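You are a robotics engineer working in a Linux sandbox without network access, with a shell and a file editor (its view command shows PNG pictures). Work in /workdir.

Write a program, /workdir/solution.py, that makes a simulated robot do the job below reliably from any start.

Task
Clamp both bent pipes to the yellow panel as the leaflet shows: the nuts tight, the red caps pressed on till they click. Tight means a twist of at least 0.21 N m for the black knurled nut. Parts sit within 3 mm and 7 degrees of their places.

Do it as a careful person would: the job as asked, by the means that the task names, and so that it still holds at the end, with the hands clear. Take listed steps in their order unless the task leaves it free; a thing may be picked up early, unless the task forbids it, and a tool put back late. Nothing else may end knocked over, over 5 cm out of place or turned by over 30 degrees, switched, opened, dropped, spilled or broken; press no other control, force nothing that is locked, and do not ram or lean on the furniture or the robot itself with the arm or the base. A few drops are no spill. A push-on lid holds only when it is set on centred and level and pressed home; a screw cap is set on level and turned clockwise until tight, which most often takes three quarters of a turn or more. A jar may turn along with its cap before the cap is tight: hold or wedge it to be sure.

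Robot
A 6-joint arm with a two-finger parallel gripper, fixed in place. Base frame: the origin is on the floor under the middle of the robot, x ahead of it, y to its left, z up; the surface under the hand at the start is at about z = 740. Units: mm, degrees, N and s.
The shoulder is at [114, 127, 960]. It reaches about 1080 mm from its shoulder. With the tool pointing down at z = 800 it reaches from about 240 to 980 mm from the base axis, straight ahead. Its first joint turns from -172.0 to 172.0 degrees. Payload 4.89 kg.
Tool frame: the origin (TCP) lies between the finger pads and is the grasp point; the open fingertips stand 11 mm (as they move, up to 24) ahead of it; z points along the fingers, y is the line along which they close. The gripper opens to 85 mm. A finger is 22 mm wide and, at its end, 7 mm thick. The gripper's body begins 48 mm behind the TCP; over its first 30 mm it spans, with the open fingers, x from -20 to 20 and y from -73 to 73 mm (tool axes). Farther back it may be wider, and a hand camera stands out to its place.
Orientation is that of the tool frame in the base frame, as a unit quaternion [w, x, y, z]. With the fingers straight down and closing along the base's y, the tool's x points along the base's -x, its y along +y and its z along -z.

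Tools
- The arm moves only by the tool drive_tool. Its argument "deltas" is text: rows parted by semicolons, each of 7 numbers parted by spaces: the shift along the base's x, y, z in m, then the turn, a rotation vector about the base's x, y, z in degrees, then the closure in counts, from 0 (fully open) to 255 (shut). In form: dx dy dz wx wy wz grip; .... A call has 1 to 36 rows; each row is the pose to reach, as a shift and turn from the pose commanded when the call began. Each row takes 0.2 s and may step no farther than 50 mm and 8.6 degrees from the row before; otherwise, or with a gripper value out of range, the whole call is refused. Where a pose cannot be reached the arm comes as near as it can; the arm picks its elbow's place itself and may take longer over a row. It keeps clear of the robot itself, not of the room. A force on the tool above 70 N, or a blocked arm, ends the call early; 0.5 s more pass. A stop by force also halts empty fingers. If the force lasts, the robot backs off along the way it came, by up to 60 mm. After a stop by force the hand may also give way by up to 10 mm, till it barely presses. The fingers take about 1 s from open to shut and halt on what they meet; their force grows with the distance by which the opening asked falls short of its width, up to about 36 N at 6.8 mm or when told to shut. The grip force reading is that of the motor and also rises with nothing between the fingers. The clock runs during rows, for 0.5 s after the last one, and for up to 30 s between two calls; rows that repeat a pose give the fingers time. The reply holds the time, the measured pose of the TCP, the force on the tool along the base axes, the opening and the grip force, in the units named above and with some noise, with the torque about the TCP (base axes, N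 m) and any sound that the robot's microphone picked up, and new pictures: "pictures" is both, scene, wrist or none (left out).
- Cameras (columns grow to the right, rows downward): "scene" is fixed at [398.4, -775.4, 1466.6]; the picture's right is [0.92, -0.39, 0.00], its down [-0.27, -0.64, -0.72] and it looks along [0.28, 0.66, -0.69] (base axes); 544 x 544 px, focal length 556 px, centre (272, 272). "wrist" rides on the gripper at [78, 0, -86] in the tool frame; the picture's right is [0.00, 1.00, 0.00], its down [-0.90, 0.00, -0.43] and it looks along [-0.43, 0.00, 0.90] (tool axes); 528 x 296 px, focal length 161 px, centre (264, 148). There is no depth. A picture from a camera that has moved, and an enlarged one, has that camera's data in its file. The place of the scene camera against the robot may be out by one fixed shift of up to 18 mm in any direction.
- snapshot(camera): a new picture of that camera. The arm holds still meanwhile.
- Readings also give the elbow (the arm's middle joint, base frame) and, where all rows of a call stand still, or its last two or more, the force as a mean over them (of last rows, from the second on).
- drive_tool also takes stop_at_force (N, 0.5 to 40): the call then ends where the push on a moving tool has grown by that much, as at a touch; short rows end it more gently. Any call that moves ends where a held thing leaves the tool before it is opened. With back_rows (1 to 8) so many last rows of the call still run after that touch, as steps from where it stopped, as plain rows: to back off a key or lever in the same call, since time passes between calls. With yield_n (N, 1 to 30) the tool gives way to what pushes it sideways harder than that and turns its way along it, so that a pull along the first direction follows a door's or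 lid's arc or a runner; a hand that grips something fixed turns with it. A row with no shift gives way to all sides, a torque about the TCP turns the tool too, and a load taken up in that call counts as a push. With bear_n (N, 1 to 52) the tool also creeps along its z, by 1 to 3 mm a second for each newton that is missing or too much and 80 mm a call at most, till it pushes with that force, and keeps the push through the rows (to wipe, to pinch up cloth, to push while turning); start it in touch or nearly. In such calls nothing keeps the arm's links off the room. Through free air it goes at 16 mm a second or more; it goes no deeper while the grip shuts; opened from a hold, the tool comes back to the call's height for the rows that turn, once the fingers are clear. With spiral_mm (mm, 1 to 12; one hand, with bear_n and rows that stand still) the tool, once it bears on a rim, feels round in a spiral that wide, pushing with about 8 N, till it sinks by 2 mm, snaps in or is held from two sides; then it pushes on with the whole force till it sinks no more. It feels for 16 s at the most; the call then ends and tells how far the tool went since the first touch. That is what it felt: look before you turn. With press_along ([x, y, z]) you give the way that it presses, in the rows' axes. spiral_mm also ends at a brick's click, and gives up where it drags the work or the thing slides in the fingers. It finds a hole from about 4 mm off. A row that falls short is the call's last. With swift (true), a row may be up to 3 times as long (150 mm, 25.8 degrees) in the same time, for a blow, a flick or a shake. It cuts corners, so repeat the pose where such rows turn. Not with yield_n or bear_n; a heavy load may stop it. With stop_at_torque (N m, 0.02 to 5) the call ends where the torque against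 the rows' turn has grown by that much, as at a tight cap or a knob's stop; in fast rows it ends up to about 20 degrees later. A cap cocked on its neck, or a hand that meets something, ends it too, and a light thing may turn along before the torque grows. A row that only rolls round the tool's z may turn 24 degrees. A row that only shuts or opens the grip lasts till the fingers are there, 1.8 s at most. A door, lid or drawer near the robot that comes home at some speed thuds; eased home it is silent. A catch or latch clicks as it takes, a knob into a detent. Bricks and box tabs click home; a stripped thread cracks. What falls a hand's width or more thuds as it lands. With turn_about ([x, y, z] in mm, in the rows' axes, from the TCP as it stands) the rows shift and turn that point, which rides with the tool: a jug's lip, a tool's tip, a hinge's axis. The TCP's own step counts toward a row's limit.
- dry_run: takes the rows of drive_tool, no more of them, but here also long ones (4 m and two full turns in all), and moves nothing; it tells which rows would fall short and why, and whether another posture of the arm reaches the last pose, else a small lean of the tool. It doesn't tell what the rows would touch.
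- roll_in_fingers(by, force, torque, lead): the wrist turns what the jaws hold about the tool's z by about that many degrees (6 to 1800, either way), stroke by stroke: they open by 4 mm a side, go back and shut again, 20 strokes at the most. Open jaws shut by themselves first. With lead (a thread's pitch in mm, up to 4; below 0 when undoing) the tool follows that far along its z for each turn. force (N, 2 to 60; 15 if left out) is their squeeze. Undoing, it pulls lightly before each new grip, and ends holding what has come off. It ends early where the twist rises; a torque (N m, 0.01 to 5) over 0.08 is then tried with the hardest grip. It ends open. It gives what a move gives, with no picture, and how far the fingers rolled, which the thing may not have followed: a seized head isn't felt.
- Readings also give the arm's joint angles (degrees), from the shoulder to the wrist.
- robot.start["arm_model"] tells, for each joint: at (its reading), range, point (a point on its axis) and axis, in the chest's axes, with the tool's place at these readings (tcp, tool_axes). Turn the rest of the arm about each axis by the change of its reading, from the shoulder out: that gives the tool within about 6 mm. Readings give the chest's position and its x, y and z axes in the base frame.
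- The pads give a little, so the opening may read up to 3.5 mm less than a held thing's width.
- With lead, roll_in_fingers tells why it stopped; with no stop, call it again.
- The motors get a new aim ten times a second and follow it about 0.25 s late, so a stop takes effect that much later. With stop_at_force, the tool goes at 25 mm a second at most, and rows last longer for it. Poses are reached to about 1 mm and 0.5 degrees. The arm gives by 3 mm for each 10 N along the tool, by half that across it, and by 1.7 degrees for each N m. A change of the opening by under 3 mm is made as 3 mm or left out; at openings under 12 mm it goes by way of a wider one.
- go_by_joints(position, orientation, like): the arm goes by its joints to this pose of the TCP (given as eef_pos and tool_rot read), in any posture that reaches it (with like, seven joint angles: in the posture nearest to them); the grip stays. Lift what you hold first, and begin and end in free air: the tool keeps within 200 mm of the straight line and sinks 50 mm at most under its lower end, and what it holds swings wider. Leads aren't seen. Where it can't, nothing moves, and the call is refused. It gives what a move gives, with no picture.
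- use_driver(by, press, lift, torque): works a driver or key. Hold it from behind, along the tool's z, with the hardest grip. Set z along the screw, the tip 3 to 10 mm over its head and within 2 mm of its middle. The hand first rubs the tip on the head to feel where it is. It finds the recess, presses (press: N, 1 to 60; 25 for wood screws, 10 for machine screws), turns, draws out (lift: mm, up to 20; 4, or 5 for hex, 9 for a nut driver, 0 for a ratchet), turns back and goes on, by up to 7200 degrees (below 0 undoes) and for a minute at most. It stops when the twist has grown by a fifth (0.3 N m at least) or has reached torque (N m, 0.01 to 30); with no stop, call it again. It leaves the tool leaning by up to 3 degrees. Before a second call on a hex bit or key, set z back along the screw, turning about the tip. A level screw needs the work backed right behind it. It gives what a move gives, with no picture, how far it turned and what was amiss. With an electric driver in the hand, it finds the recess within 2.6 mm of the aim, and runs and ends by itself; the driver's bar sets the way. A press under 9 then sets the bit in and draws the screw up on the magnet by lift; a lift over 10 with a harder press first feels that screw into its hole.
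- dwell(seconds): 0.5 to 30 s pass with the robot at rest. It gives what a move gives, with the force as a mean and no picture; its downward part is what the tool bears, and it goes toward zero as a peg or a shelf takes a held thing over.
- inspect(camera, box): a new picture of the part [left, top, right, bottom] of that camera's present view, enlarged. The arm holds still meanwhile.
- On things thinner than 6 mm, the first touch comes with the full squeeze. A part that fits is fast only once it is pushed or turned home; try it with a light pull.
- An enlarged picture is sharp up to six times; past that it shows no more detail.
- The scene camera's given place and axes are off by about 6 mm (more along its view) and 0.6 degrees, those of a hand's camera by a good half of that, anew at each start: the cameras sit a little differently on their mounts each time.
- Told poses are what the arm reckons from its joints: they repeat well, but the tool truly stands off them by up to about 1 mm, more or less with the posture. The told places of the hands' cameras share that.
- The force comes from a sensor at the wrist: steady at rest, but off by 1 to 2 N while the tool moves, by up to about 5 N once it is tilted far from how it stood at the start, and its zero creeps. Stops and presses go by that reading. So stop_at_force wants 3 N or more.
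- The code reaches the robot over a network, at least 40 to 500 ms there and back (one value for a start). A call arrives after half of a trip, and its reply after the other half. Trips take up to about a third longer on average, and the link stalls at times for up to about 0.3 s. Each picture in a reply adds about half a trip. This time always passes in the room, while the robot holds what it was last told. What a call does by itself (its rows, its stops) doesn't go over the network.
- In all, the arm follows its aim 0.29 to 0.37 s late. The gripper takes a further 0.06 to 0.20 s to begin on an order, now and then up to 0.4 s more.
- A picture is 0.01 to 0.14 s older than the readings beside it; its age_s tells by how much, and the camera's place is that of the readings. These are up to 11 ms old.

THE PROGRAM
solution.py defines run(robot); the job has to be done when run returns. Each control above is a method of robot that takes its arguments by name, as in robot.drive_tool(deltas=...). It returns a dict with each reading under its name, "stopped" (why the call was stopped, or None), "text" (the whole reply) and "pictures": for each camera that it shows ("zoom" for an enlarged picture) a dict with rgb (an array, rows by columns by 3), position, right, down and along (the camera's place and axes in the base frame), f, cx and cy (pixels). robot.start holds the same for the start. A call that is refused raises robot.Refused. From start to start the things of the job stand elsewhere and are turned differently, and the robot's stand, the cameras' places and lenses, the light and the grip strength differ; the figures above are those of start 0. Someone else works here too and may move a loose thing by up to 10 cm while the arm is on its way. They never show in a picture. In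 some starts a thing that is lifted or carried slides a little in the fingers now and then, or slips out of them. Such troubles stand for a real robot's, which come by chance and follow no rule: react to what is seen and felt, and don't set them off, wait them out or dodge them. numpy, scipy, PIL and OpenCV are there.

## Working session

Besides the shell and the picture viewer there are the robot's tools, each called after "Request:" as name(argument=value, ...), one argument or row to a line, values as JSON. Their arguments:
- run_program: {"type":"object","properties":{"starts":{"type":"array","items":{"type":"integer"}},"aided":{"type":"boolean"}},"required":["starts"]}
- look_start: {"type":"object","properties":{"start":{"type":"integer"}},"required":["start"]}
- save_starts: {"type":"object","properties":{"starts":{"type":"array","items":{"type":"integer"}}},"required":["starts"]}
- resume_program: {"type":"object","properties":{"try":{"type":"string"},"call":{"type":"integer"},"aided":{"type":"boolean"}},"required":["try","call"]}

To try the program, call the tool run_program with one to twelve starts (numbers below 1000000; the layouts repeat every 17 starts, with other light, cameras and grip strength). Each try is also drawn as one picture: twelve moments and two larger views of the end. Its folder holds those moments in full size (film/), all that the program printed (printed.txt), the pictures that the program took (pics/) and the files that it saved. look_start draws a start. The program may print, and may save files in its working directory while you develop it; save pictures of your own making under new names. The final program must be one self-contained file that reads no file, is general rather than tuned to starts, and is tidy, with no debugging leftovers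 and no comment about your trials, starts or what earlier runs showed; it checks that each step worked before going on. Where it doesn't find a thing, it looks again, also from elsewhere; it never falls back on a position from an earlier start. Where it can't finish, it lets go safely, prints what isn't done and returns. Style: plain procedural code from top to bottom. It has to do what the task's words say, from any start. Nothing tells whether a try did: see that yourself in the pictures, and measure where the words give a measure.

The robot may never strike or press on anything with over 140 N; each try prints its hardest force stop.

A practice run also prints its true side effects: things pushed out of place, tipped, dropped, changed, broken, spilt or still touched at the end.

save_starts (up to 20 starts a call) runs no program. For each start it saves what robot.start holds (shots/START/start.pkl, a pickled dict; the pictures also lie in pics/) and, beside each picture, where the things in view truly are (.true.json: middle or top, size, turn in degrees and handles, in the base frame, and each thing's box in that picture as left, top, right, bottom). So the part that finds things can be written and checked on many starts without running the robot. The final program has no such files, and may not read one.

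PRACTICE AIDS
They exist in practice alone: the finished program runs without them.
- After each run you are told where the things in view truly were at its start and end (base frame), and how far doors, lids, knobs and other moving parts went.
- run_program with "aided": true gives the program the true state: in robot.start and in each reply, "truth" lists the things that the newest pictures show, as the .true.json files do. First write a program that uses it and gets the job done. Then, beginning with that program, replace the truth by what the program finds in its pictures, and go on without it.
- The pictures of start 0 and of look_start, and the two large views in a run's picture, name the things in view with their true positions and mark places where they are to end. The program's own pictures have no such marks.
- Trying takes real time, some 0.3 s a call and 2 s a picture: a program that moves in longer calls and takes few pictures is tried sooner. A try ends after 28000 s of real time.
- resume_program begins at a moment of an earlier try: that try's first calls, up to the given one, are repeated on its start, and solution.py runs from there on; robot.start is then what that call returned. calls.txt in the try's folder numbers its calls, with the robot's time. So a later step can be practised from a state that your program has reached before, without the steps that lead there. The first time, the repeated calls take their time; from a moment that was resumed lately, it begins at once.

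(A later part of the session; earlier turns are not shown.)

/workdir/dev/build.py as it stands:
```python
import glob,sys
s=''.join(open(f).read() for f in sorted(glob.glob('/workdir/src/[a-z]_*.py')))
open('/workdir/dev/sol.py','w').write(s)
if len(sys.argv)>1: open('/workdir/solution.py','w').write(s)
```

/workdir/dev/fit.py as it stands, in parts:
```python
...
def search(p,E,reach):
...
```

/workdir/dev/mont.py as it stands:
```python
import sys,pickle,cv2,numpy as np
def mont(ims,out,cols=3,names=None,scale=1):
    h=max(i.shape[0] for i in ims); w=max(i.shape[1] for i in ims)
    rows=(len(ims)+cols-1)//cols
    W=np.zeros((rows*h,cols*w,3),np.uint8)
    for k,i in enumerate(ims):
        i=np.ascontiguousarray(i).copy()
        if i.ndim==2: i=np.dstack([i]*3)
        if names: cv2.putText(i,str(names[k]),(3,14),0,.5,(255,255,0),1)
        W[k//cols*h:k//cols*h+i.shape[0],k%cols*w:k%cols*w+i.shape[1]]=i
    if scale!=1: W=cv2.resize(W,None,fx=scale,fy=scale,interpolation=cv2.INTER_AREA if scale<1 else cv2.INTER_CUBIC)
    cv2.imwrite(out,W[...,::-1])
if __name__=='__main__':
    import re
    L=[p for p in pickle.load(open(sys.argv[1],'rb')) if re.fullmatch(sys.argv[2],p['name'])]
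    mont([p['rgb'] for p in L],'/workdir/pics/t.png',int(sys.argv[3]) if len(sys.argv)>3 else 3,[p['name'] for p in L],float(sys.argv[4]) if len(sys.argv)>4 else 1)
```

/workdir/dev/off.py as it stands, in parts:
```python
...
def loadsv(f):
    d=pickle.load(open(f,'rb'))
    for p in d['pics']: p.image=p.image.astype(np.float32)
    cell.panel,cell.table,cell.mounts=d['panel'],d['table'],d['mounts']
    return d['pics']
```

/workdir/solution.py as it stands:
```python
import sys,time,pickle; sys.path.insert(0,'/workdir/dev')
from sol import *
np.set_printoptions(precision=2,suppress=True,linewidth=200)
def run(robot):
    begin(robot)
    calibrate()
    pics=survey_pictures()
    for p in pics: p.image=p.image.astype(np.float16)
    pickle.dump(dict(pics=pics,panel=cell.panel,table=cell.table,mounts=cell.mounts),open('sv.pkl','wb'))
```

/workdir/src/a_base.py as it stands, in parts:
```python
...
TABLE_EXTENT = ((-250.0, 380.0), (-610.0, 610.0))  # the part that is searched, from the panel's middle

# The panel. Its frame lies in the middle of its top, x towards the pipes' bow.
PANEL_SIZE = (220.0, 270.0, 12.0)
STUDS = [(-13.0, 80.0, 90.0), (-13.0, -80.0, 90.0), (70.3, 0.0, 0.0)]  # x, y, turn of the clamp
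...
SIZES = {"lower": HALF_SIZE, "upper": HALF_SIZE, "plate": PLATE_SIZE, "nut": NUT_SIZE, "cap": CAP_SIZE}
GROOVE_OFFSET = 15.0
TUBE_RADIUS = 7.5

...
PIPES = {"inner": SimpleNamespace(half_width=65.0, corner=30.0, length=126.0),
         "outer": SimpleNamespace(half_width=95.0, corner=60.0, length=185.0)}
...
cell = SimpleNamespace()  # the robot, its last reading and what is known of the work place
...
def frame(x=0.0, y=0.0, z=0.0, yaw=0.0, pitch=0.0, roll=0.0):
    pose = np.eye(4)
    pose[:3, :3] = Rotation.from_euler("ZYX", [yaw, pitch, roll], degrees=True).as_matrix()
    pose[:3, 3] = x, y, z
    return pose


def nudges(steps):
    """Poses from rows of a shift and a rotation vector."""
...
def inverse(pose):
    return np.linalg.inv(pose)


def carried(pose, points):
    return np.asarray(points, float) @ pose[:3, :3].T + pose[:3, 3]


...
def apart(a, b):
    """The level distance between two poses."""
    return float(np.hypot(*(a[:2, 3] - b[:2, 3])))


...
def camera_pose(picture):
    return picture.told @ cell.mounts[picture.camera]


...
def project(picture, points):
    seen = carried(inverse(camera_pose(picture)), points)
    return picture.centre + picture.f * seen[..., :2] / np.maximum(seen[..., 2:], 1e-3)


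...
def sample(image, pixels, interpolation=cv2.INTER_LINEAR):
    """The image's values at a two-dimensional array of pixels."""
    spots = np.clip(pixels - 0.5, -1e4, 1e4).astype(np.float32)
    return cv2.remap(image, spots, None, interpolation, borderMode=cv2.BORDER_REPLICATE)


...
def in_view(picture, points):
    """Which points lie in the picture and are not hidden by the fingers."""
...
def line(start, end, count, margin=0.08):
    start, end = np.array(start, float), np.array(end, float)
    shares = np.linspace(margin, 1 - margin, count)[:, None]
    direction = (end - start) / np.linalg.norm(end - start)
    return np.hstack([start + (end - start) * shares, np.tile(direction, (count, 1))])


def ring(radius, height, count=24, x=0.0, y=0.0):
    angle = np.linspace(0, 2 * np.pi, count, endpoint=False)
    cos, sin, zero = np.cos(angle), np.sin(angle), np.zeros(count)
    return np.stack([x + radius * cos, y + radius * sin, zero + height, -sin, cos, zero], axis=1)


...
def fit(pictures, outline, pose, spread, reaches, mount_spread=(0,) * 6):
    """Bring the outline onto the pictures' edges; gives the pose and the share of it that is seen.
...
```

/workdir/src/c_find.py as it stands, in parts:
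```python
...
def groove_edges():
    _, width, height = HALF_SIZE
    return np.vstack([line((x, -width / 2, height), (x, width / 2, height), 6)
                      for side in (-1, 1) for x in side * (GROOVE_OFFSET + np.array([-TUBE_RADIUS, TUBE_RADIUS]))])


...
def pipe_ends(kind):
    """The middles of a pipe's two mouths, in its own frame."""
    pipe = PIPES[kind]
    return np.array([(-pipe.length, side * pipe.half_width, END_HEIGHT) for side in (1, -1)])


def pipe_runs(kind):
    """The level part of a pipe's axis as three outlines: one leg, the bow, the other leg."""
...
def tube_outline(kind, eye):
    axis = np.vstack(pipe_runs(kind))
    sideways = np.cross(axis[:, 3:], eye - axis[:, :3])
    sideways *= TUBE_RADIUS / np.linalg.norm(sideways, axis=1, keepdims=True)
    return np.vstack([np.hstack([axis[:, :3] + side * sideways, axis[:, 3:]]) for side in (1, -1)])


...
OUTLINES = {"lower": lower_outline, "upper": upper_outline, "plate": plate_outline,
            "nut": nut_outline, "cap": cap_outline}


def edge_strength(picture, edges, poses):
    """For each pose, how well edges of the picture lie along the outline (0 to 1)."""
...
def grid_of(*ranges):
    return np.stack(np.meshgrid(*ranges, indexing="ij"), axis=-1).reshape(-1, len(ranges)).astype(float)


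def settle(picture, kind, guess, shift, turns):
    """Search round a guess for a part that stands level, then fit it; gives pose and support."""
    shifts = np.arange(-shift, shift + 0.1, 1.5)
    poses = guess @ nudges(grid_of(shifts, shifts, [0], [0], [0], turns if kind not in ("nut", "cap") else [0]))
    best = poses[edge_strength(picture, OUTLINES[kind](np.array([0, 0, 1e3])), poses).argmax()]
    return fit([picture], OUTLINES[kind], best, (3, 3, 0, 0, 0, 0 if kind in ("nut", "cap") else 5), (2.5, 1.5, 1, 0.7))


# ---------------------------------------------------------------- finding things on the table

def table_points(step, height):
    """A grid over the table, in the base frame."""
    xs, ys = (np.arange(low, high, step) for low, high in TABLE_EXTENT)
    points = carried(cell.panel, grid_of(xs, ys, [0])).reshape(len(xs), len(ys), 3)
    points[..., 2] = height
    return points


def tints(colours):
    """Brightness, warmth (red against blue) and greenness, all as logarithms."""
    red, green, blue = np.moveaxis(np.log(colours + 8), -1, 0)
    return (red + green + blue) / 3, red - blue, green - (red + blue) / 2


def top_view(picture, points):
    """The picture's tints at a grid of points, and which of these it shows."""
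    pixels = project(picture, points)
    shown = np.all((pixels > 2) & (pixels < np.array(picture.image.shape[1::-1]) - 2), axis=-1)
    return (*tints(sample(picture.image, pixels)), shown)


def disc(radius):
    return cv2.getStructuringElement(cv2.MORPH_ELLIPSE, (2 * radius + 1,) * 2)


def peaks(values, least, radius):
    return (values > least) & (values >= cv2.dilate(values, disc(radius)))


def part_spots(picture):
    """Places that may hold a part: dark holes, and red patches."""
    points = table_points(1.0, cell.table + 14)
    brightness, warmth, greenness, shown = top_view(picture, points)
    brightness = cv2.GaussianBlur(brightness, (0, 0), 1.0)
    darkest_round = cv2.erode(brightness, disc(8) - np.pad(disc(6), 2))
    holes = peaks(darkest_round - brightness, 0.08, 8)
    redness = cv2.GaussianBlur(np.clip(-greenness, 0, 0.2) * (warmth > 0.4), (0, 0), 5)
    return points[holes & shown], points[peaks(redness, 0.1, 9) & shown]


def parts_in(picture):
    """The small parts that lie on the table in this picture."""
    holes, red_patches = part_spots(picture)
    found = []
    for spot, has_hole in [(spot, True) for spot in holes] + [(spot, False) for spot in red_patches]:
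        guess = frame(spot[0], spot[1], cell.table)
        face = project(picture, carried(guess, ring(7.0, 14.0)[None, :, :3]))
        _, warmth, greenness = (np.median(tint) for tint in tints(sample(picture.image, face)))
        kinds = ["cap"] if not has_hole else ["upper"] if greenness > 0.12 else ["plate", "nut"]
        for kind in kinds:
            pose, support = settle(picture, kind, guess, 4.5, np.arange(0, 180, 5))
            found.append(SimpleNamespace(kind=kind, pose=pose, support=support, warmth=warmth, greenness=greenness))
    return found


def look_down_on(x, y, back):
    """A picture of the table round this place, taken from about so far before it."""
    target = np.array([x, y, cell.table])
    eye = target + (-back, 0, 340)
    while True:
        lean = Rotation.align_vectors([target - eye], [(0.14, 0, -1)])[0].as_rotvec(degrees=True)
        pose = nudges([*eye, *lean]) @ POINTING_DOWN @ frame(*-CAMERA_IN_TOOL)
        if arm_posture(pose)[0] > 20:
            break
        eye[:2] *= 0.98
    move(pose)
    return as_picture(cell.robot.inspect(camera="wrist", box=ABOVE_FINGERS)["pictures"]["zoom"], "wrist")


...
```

```bash
cd /workdir && for s in $(seq 17 33); do cp runs/01[12]_start$s/sv.pkl dev/sv/$s.pkl; done; python3 - <<'E'
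s=open('/workdir/src/c_find.py').read()
a=s.index("def parts_in(picture):"); b=s.index("def look_down_on")
s=s[:a]+'''def distinct(things):
    """Of the sightings at one place, the clearest."""
    kept = []
    for thing in sorted(things, key=lambda thing: -thing.clarity):
        if all(apart(thing.pose, other.pose) > 18 for other in kept):
            kept.append(thing)
    return kept


def parts_in(picture):
    """The small parts that stand on the table in this picture."""
    found = []
    for spots, has_hole in zip(part_spots(picture), (True, False)):
        for spot in spots:
            guess = frame(spot[0], spot[1], cell.table)
            face = sample(picture.image, project(picture, carried(guess, ring(7.0, 14.0)[None, :, :3])))
            greenness = np.median(tints(face)[2])
            for kind in ["cap"] if not has_hole else ["upper"] if greenness > 0.12 else ["plate", "nut"]:
                pose, clarity = search(picture, kind, guess, 4.5, np.arange(0, 180, 5))
                if clarity < 0.45:
                    continue
                pose, _ = fit_standing(picture, kind, pose)
                grooves = edge_strength(picture, groove_edges(), pose[None])[0]
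                kind = "lower" if kind == "upper" and grooves > 0.3 else kind
                clarity = edge_strength(picture, OUTLINES[kind](FROM_ABOVE), pose[None])[0]
                whole = in_view(picture, carried(pose, OUTLINES[kind](FROM_ABOVE)[:, :3])).all()
                if clarity > 0.5 and whole:
                    found.append(SimpleNamespace(kind=kind, pose=pose, clarity=clarity, grooves=grooves, picture=picture))
    return distinct(found)


def best_match(values, shapes, turns, step):
    """Where on the table's grid all shapes (arrays of points) lie on high values; gives pose and score."""
    margin = int(260 / step)
    padded = np.pad(values, margin)
    rows, columns = values.shape
    best, top = None, -np.inf
    for turn in turns:
        means = []
        for shape in shapes:
            cells = np.round(carried(frame(yaw=turn), shape)[:, :2] / step).astype(int) + margin
            means.append(sum(padded[i:i + rows, j:j + columns] for i, j in cells) / len(cells))
        score = 0.7 * np.min(means, axis=0) + 0.3 * np.mean(means, axis=0)
        if score.max() > top:
            i, j = np.unravel_index(score.argmax(), score.shape)
            best, top = frame(TABLE_EXTENT[0][0] + step * i, TABLE_EXTENT[1][0] + step * j, 0, turn), score.max()
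    return cell.panel @ best, top


def warmth_picture(picture):
    """The picture by hue alone: bare steel stands out from the table, without its glints."""
    return SimpleNamespace(**{**vars(picture), "image": np.dstack([150 * tints(picture.image)[1]] * 3)})


def fit_tube(pictures, kind, pose, spread, reaches):
    return fit([warmth_picture(picture) for picture in pictures], lambda eye: tube_outline(kind, eye), pose, spread, reaches)


def pipes_in(pictures):
    """The pipes that lie on the table in these pictures."""
    points = table_points(3.0, cell.table + TUBE_RADIUS + 2)
    narrow = np.zeros(points.shape[:2], np.float32)
    for picture in pictures:
        _, warmth, greenness, shown = top_view(picture, points)
        ground = cv2.morphologyEx(warmth, cv2.MORPH_OPEN, disc(4))
        steel = shown & (np.abs(greenness) < 0.12) & (ground < -0.03)
        narrow = np.maximum(narrow, steel * np.clip((warmth - ground) / (0.03 - 0.5 * ground), 0, 1))
    found = []
    for kind in PIPES:
        shapes = [run[:, :3] for run in pipe_runs(kind)]
        pose, clarity = best_match(cv2.GaussianBlur(narrow, (0, 0), 1), shapes, range(0, 360, 3), 3.0)
        pose[2, 3] = cell.table + TUBE_RADIUS
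        pose, support = fit_tube(pictures, kind, pose, (5, 5, 0, 0, 0, 3), (6, 4, 3, 2))
        found.append(SimpleNamespace(kind=kind, pose=pose, clarity=clarity, support=support))
    return found


def leaflet_in(pictures):
    """The pose of the leaflet's foot: a long white edge behind the panel, with bare table before it."""
    points = table_points(3.0, cell.table)
    pale, seen = np.zeros((2, *points.shape[:2]), np.float32)
    for picture in pictures:
        _, warmth, _, shown = top_view(picture, points)
        if shown.any():
            pale += shown * (warmth > 0.5 * np.percentile(warmth[shown], 30))
            seen += shown
    board = cv2.morphologyEx(pale / np.maximum(seen, 1), cv2.MORPH_OPEN, disc(4))
    board[:int((PANEL_SIZE[0] / 2 + 6 - TABLE_EXTENT[0][0]) / 3)] = 0
    foot = board - np.roll(board, 4, axis=0)
    half = LEAFLET_SIZE[0] / 2
    pose, score = best_match(foot, [line((6, -half, 0), (6, half, 0), 60, 0)[:, :3]], range(-30, 31), 3.0)
    pose[2, 3] = cell.table
    return pose, score


'''+s[b:]
a=s.index("def settle("); b=s.index("# ---------------------------------------------------------------- finding")
s=s[:a]+'''def search(picture, kind, guess, shift, turns):
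    """The best of the level poses round a guess, and how clear the part's top is there."""
    shifts = np.arange(-shift, shift + 0.1, 1.5)
    poses = guess @ nudges(grid_of(shifts, shifts, [0], [0], [0], [0] if kind in ROUND else turns))
    strength = edge_strength(picture, OUTLINES[kind](FROM_ABOVE), poses)
    return poses[strength.argmax()], strength.max()


def fit_standing(picture, kind, pose):
    return fit([picture], OUTLINES[kind], pose, (3, 3, 0, 0, 0, 0 if kind in ROUND else 5), (2.5, 1.5, 1, 0.7))


'''+s[b:]
s=s.replace('''"nut": nut_outline, "cap": cap_outline}
''','''"nut": nut_outline, "cap": cap_outline}
FROM_ABOVE = np.array([0.0, 0.0, 1000.0])
''')
open('/workdir/src/c_find.py','w').write(s)
s=open('/workdir/src/a_base.py').read()
s=s.replace("GROOVE_OFFSET = 15.0\n",'ROUND = ("nut", "cap")\nGROOVE_OFFSET = 15.0\n')
s=s.replace("\n# The panel. Its","LEAFLET_SIZE = (420.0, 320.0)\nLEAFLET_SLOPE = 65.0\n\n# The panel. Its")
open('/workdir/src/a_base.py','w').write(s)
E
cat > dev/t7.py <<'E'
from off import *
import time,collections
def mosaic(P,step=2.):
    G=table_points(step,cell.table+10)
    best=np.full(G.shape[:2],1e9); out=np.zeros(G.shape,np.float32)
    for p in P:
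        px=project(p,G); ok=np.all((px>2)&(px<np.array(p.image.shape[1::-1])-2),-1)
        d=np.linalg.norm(G-camera_pose(p)[:3,3],axis=-1); m=ok&(d<best); best[m]=d[m]; out[m]=sample(p.image,px)[m]
    return np.ascontiguousarray(out.astype(np.uint8))
def mark(im,X,c,step=2.):
    for x,y,_ in carried(inverse(cell.panel),X): cv2.circle(im,(int((y-TABLE_EXTENT[1][0])/step),int((x-TABLE_EXTENT[0][0])/step)),1,c,-1)
if __name__=='__main__':
  ims=[];N=[]
  for s in map(int,sys.argv[1:]):
    P=loadsv(f'sv/{s}.pkl')[:6]; t=time.time()
    F=distinct([f for p in P for f in parts_in(p)]); t1=time.time()-t
    Q=pipes_in(P); L,sc=leaflet_in(P)
    print(s,'%.1f %.1f'%(t1,time.time()-t),dict(sorted(collections.Counter(f.kind for f in F).items())),'minclar %.2f'%min(f.clarity for f in F),'grooves',np.array([max([0]+[f.grooves for f in F if f.kind=='upper']),min([1]+[f.grooves for f in F if f.kind=='lower'])]),np.array([(q.clarity,q.support) for q in Q]).ravel(),'leaf %.2f'%sc,(inverse(cell.panel)@L)[:2,3])
    im=mosaic(P)
    for f in F: mark(im,carried(f.pose,OUTLINES[f.kind](FROM_ABOVE)[::2,:3]),dict(lower=(255,0,255),upper=(255,255,0),plate=(255,0,0),nut=(0,255,255),cap=(255,255,255))[f.kind])
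    for q in Q: mark(im,carried(q.pose,np.vstack([np.vstack(pipe_runs(q.kind))[:,:3],pipe_ends(q.kind)])),(255,0,0))
    mark(im,carried(L,line((0,-210,0),(0,210,0),40,0)[:,:3]),(255,0,255))
    ims.append(im[::-1,::-1]); N.append(s)
  mont(ims,f'../pics/t{sys.argv[1]}.png',3,N)
E
python3 dev/build.py; cd dev; export OMP_NUM_THREADS=1; python3 t7.py $(seq 17 25) & python3 t7.py $(seq 26 33); wait
```

```text
26 9.0 9.6 {'cap': 4, 'lower': 3, 'nut': 3, 'plate': 4, 'upper': 3} minclar 0.53 grooves [0.04 0.74] [0.99 0.58 0.99 0.54] leaf 0.99 [212. -79.]
27 6.3 6.8 {'cap': 4, 'lower': 3, 'nut': 3, 'plate': 3, 'upper': 3} minclar 0.70 grooves [0.05 0.61] [0.98 0.49 0.99 0.63] leaf 0.99 [221. -34.]
28 8.0 8.5 {'cap': 5, 'lower': 3, 'nut': 3, 'plate': 3, 'upper': 3} minclar 0.55 grooves [0.03 0.76] [0.99 0.52 0.98 0.58] leaf 0.99 [200. -37.]
29 7.1 7.6 {'cap': 4, 'lower': 3, 'nut': 4, 'plate': 3, 'upper': 3} minclar 0.51 grooves [0.01 0.76] [0.99 0.63 0.99 0.5 ] leaf 0.97 [ 227. -127.]
30 8.5 9.1 {'cap': 4, 'lower': 3, 'nut': 3, 'plate': 3, 'upper': 3} minclar 0.69 grooves [0.02 0.83] [0.99 0.52 0.97 0.72] leaf 0.99 [179.  74.]
31 8.3 8.8 {'cap': 5, 'lower': 3, 'nut': 5, 'plate': 4, 'upper': 3} minclar 0.51 grooves [0.02 0.74] [0.99 0.55 0.99 0.58] leaf 0.99 [170.  -4.]
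32 6.5 7.0 {'cap': 4, 'lower': 3, 'nut': 3, 'plate': 3, 'upper': 3} minclar 0.61 grooves [0.01 0.66] [0.99 0.44 0.98 0.57] leaf 0.99 [218. -16.]
33 7.6 8.1 {'cap': 3, 'lower': 3, 'nut': 3, 'plate': 3, 'upper': 3} minclar 0.66 grooves [0.02 0.82] [0.97 0.53 0.96 0.43] leaf 0.99 [209.  14.]
17 9.4 10.1 {'cap': 5, 'lower': 3, 'nut': 3, 'plate': 3, 'upper': 4} minclar 0.50 grooves [0.29 0.77] [0.97 0.67 0.97 0.71] leaf 0.99 [ 185. -100.]
18 6.7 7.3 {'cap': 4, 'lower': 3, 'nut': 3, 'plate': 3, 'upper': 3} minclar 0.68 grooves [0.02 0.82] [0.99 0.47 0.99 0.46] leaf 0.99 [209. -70.]
19 7.0 7.5 {'cap': 5, 'lower': 3, 'nut': 3, 'plate': 3, 'upper': 3} minclar 0.61 grooves [0.02 0.68] [0.99 0.54 0.99 0.51] leaf 0.99 [206. -88.]
20 6.5 7.0 {'cap': 5, 'lower': 3, 'nut': 3, 'plate': 3, 'upper': 3} minclar 0.62 grooves [0.02 0.72] [0.99 0.51 0.98 0.66] leaf 0.99 [185. -82.]
21 7.9 8.5 {'cap': 4, 'lower': 3, 'nut': 4, 'plate': 3, 'upper': 4} minclar 0.52 grooves [0.06 0.8 ] [0.98 0.42 0.98 0.58] leaf 0.99 [212. 119.]
22 7.8 8.3 {'cap': 3, 'lower': 3, 'nut': 3, 'plate': 3, 'upper': 3} minclar 0.61 grooves [0.05 0.77] [0.99 0.54 0.98 0.5 ] leaf 0.99 [209.  56.]
23 9.1 9.6 {'cap': 6, 'lower': 3, 'nut': 3, 'plate': 3, 'upper': 3} minclar 0.52 grooves [0.02 0.75] [0.99 0.5  0.99 0.47] leaf 0.99 [197. -34.]
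24 6.8 7.3 {'cap': 5, 'lower': 3, 'nut': 3, 'plate': 3, 'upper': 3} minclar 0.67 grooves [0.02 0.78] [0.99 0.53 0.98 0.61] leaf 0.99 [152. -88.]
25 7.0 7.5 {'cap': 5, 'lower': 3, 'nut': 3, 'plate': 4, 'upper': 3} minclar 0.51 grooves [0.03 0.74] [0.99 0.56 0.98 0.58] leaf 0.99 [206.   8.]
```

View /workdir/pics/t17.png

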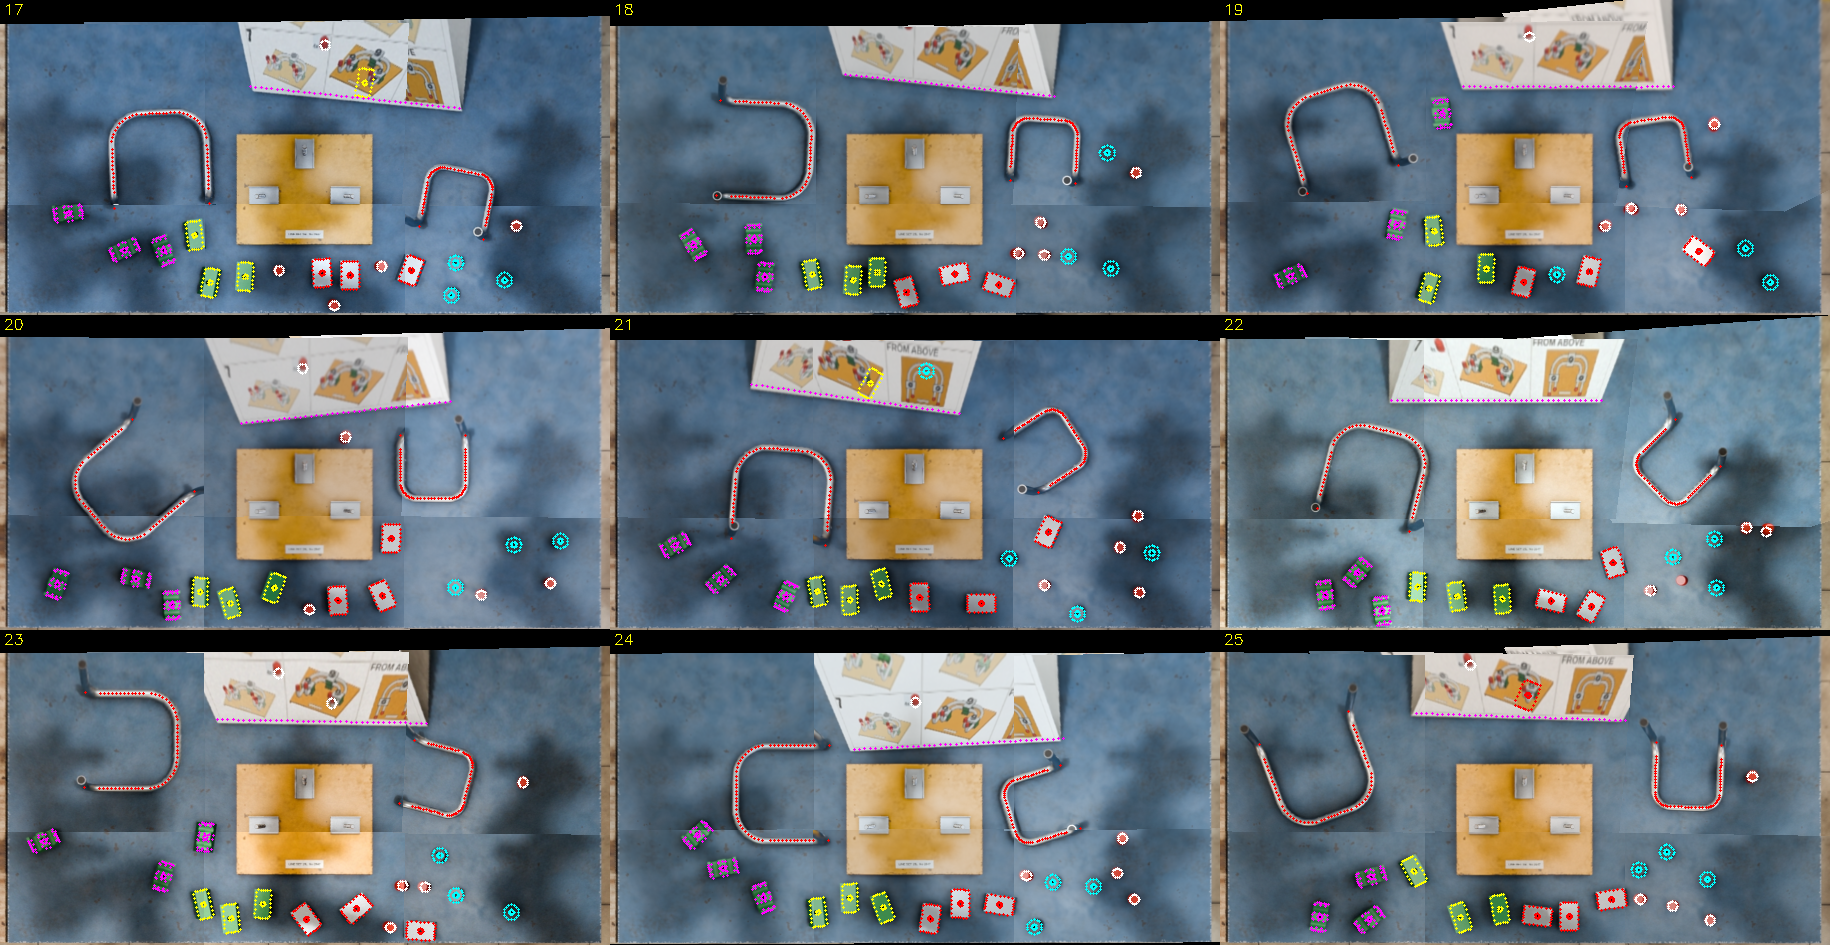

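View /workdir/pics/t26.png

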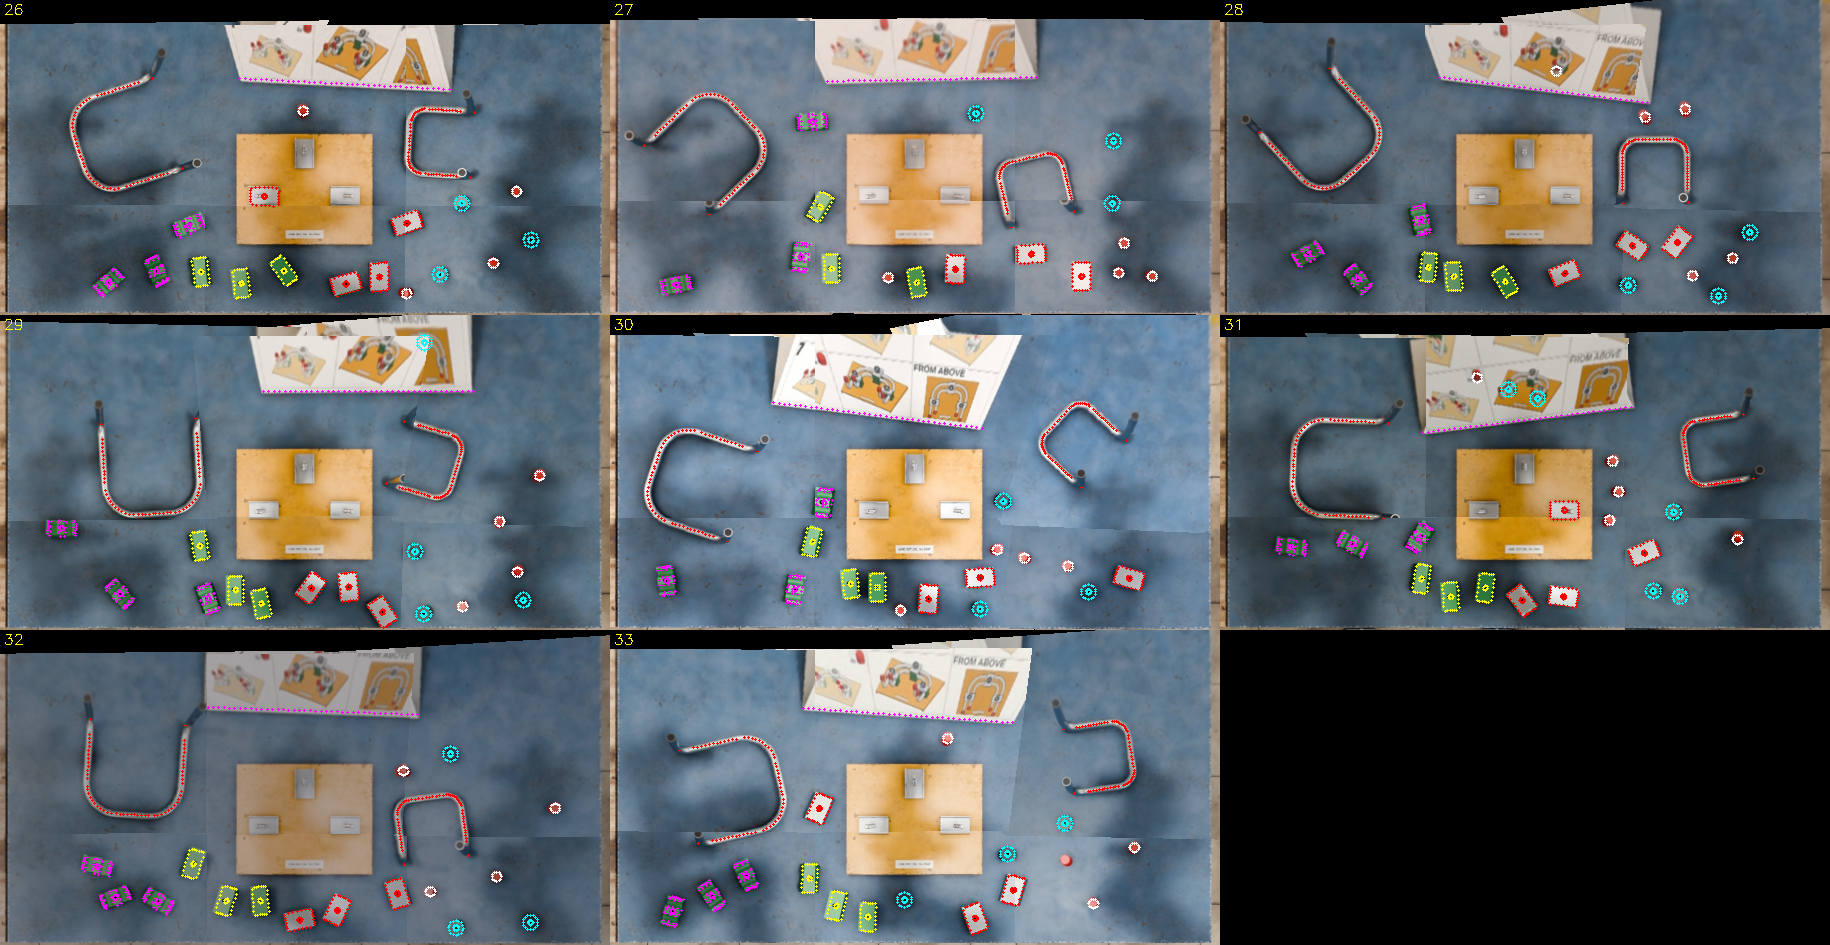

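```bash
cd /workdir && python3 - <<'E'
s=open('/workdir/src/c_find.py').read()
s=s.replace('''    redness = cv2.GaussianBlur(np.clip(-greenness, 0, 0.2) * (warmth > 0.4), (0, 0), 5)
    return points[holes & shown], points[peaks(redness, 0.1, 9) & shown]
''','''    redness = cv2.GaussianBlur(np.clip(-greenness, 0, 0.15) * (warmth > 0.15), (0, 0), 5)
    shown &= on_bare_table(points)
    return points[holes & shown], points[peaks(redness, 0.04, 9) & shown]
''')
s=s.replace('''def part_spots(picture):''','''def on_bare_table(points):
    on_panel = np.all(np.abs(carried(inverse(cell.panel), points)[..., :2]) < np.array(PANEL_SIZE[:2]) / 2, axis=-1)
    behind, beside, _ = np.moveaxis(carried(inverse(cell.leaflet), points), -1, 0)
    return ~on_panel & ~((behind > 0) & (np.abs(beside) < LEAFLET_SIZE[0] / 2))


def part_spots(picture):''')
s=s.replace('''            greenness = np.median(tints(face)[2])
            for kind in ["cap"] if not has_hole else ["upper"] if greenness > 0.12 else ["plate", "nut"]:
''','''            greenness = np.median(tints(face)[2])
            for kind in ["cap"] if not has_hole else ["upper"] if greenness > 0.1 else ["plate", "nut"]:
''')
s=s.replace("grooves=grooves, picture=picture))","grooves=grooves))")
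open('/workdir/src/c_find.py','w').write(s)
s=open('/workdir/dev/t7.py').read()
s=s.replace("    F=distinct","    L,sc=leaflet_in(P); cell.leaflet=L\n    F=distinct").replace("Q=pipes_in(P); L,sc=leaflet_in(P)","Q=pipes_in(P)")
s=s.replace("    ims.append(im","    pickle.dump(dict(loose=F+Q,leaflet=L,panel=cell.panel,table=cell.table),open(f'sv/{s}.found','wb'))\n    ims.append(im")
open('/workdir/dev/t7.py','w').write(s)
E
python3 dev/build.py; cd dev; export OMP_NUM_THREADS=1; python3 t7.py $(seq 17 25) | cut -c1-125 & python3 t7.py $(seq 26 33) | cut -c1-125; wait;  python3 t7.py $(seq 0 8) | cut -c1-125 & python3 t7.py $(seq 9 16) | cut -c1-125; wait
```

```text
26 7.5 8.0 {'cap': 4, 'lower': 3, 'nut': 3, 'plate': 3, 'upper': 3} minclar 0.66 grooves [0.04 0.74] [0.99 0.58 0.99 0.54] le
27 5.4 5.8 {'cap': 4, 'lower': 3, 'nut': 3, 'plate': 3, 'upper': 3} minclar 0.70 grooves [0.05 0.61] [0.98 0.49 0.99 0.63] le
28 6.9 7.3 {'cap': 4, 'lower': 3, 'nut': 3, 'plate': 3, 'upper': 3} minclar 0.67 grooves [0.03 0.76] [0.99 0.52 0.98 0.58] le
29 6.1 6.5 {'cap': 4, 'lower': 3, 'nut': 3, 'plate': 3, 'upper': 3} minclar 0.64 grooves [0.01 0.76] [0.99 0.63 0.99 0.5 ] le
30 7.5 7.9 {'cap': 4, 'lower': 3, 'nut': 3, 'plate': 3, 'upper': 3} minclar 0.69 grooves [0.02 0.83] [0.99 0.52 0.97 0.72] le
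31 7.4 7.9 {'cap': 4, 'lower': 3, 'nut': 3, 'plate': 3, 'upper': 3} minclar 0.72 grooves [0.02 0.74] [0.99 0.55 0.99 0.58] le
32 5.9 6.4 {'cap': 4, 'lower': 3, 'nut': 3, 'plate': 3, 'upper': 3} minclar 0.61 grooves [0.01 0.66] [0.99 0.44 0.98 0.57] le
33 6.9 7.3 {'cap': 4, 'lower': 3, 'nut': 3, 'plate': 3, 'upper': 3} minclar 0.66 grooves [0.02 0.82] [0.97 0.53 0.96 0.43] le
17 6.8 7.3 {'cap': 4, 'lower': 3, 'nut': 3, 'plate': 3, 'upper': 3} minclar 0.64 grooves [0.02 0.77] [0.97 0.67 0.97 0.71] le
18 5.9 6.4 {'cap': 4, 'lower': 3, 'nut': 3, 'plate': 3, 'upper': 3} minclar 0.68 grooves [0.02 0.82] [0.99 0.47 0.99 0.46] le
19 6.2 6.7 {'cap': 4, 'lower': 3, 'nut': 3, 'plate': 3, 'upper': 3} minclar 0.61 grooves [0.02 0.68] [0.99 0.54 0.99 0.51] le
20 5.9 6.4 {'cap': 4, 'lower': 3, 'nut': 3, 'plate': 3, 'upper': 3} minclar 0.63 grooves [0.02 0.72] [0.99 0.51 0.98 0.66] le
21 6.8 7.3 {'cap': 4, 'lower': 3, 'nut': 3, 'plate': 3, 'upper': 3} minclar 0.70 grooves [0.02 0.8 ] [0.98 0.42 0.98 0.58] le
22 6.6 7.2 {'cap': 4, 'lower': 3, 'nut': 3, 'plate': 3, 'upper': 3} minclar 0.61 grooves [0.05 0.77] [0.99 0.54 0.98 0.5 ] le
23 8.1 8.6 {'cap': 4, 'lower': 3, 'nut': 3, 'plate': 3, 'upper': 3} minclar 0.62 grooves [0.02 0.75] [0.99 0.5  0.99 0.47] le
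24 5.5 6.0 {'cap': 4, 'lower': 3, 'nut': 3, 'plate': 3, 'upper': 3} minclar 0.67 grooves [0.02 0.78] [0.99 0.53 0.98 0.61] le
25 6.2 6.7 {'cap': 4, 'lower': 3, 'nut': 3, 'plate': 3, 'upper': 3} minclar 0.64 grooves [0.03 0.74] [0.99 0.56 0.98 0.58] le
9 6.2 6.7 {'cap': 3, 'lower': 3, 'nut': 3, 'plate': 3, 'upper': 3} minclar 0.70 grooves [0.04 0.8 ] [0.98 0.45 0.56 0.33] lea
10 6.3 6.8 {'cap': 4, 'lower': 3, 'nut': 2, 'plate': 3, 'upper': 3} minclar 0.67 grooves [0.02 0.63] [0.99 0.52 0.86 0.72] le
11 5.7 6.2 {'cap': 3, 'lower': 3, 'nut': 3, 'plate': 3, 'upper': 3} minclar 0.66 grooves [0.03 0.77] [0.83 0.54 0.73 0.3 ] le
12 5.7 6.2 {'cap': 3, 'lower': 3, 'nut': 3, 'plate': 3, 'upper': 3} minclar 0.66 grooves [0.03 0.71] [0.68 0.52 0.94 0.55] le
13 7.2 7.7 {'cap': 4, 'lower': 3, 'nut': 3, 'plate': 3, 'upper': 3} minclar 0.69 grooves [0.02 0.8 ] [0.51 0.27 0.99 0.64] le
14 7.2 7.7 {'cap': 4, 'lower': 3, 'nut': 3, 'plate': 3, 'upper': 3} minclar 0.72 grooves [0.04 0.81] [0.52 0.28 0.99 0.57] le
15 6.8 7.3 {'cap': 4, 'lower': 3, 'nut': 3, 'plate': 3, 'upper': 3} minclar 0.70 grooves [0.02 0.82] [0.98 0.71 0.98 0.66] le
16 8.0 8.5 {'cap': 3, 'lower': 3, 'nut': 3, 'plate': 3, 'upper': 3} minclar 0.66 grooves [0.02 0.82] [0.46 0.23 0.83 0.51] le
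0 6.3 6.7 {'cap': 4, 'lower': 3, 'nut': 3, 'plate': 3, 'upper': 3} minclar 0.66 grooves [0.02 0.81] [0.98 0.58 0.99 0.48] lea
1 6.5 7.0 {'cap': 4, 'lower': 3, 'nut': 3, 'plate': 3, 'upper': 3} minclar 0.66 grooves [0.03 0.79] [0.98 0.58 0.99 0.6 ] lea
2 7.8 8.3 {'cap': 3, 'lower': 2, 'nut': 3, 'plate': 3, 'upper': 3} minclar 0.66 grooves [0.01 0.82] [0.78 0.57 0.39 0.2 ] lea
3 5.5 6.0 {'cap': 3, 'lower': 3, 'nut': 3, 'plate': 3, 'upper': 3} minclar 0.69 grooves [0.01 0.78] [0.98 0.52 0.98 0.57] lea
4 6.9 7.4 {'cap': 4, 'lower': 3, 'nut': 3, 'plate': 3, 'upper': 3} minclar 0.70 grooves [0.03 0.8 ] [0.87 0.64 0.99 0.49] lea
5 5.7 6.2 {'cap': 4, 'lower': 3, 'nut': 3, 'plate': 3, 'upper': 3} minclar 0.70 grooves [0.02 0.8 ] [0.99 0.6  0.99 0.6 ] lea
6 6.8 7.3 {'cap': 4, 'lower': 3, 'nut': 3, 'plate': 3, 'upper': 3} minclar 0.64 grooves [0.01 0.75] [0.98 0.49 0.43 0.1 ] lea
7 7.6 8.1 {'cap': 4, 'lower': 3, 'nut': 3, 'plate': 3, 'upper': 3} minclar 0.68 grooves [0.03 0.8 ] [0.99 0.51 0.99 0.5 ] lea
8 4.6 5.0 {'cap': 4, 'lower': 3, 'nut': 3, 'plate': 3, 'upper': 3} minclar 0.65 grooves [0.03 0.72] [0.97 0.64 0.95 0.64] lea
```

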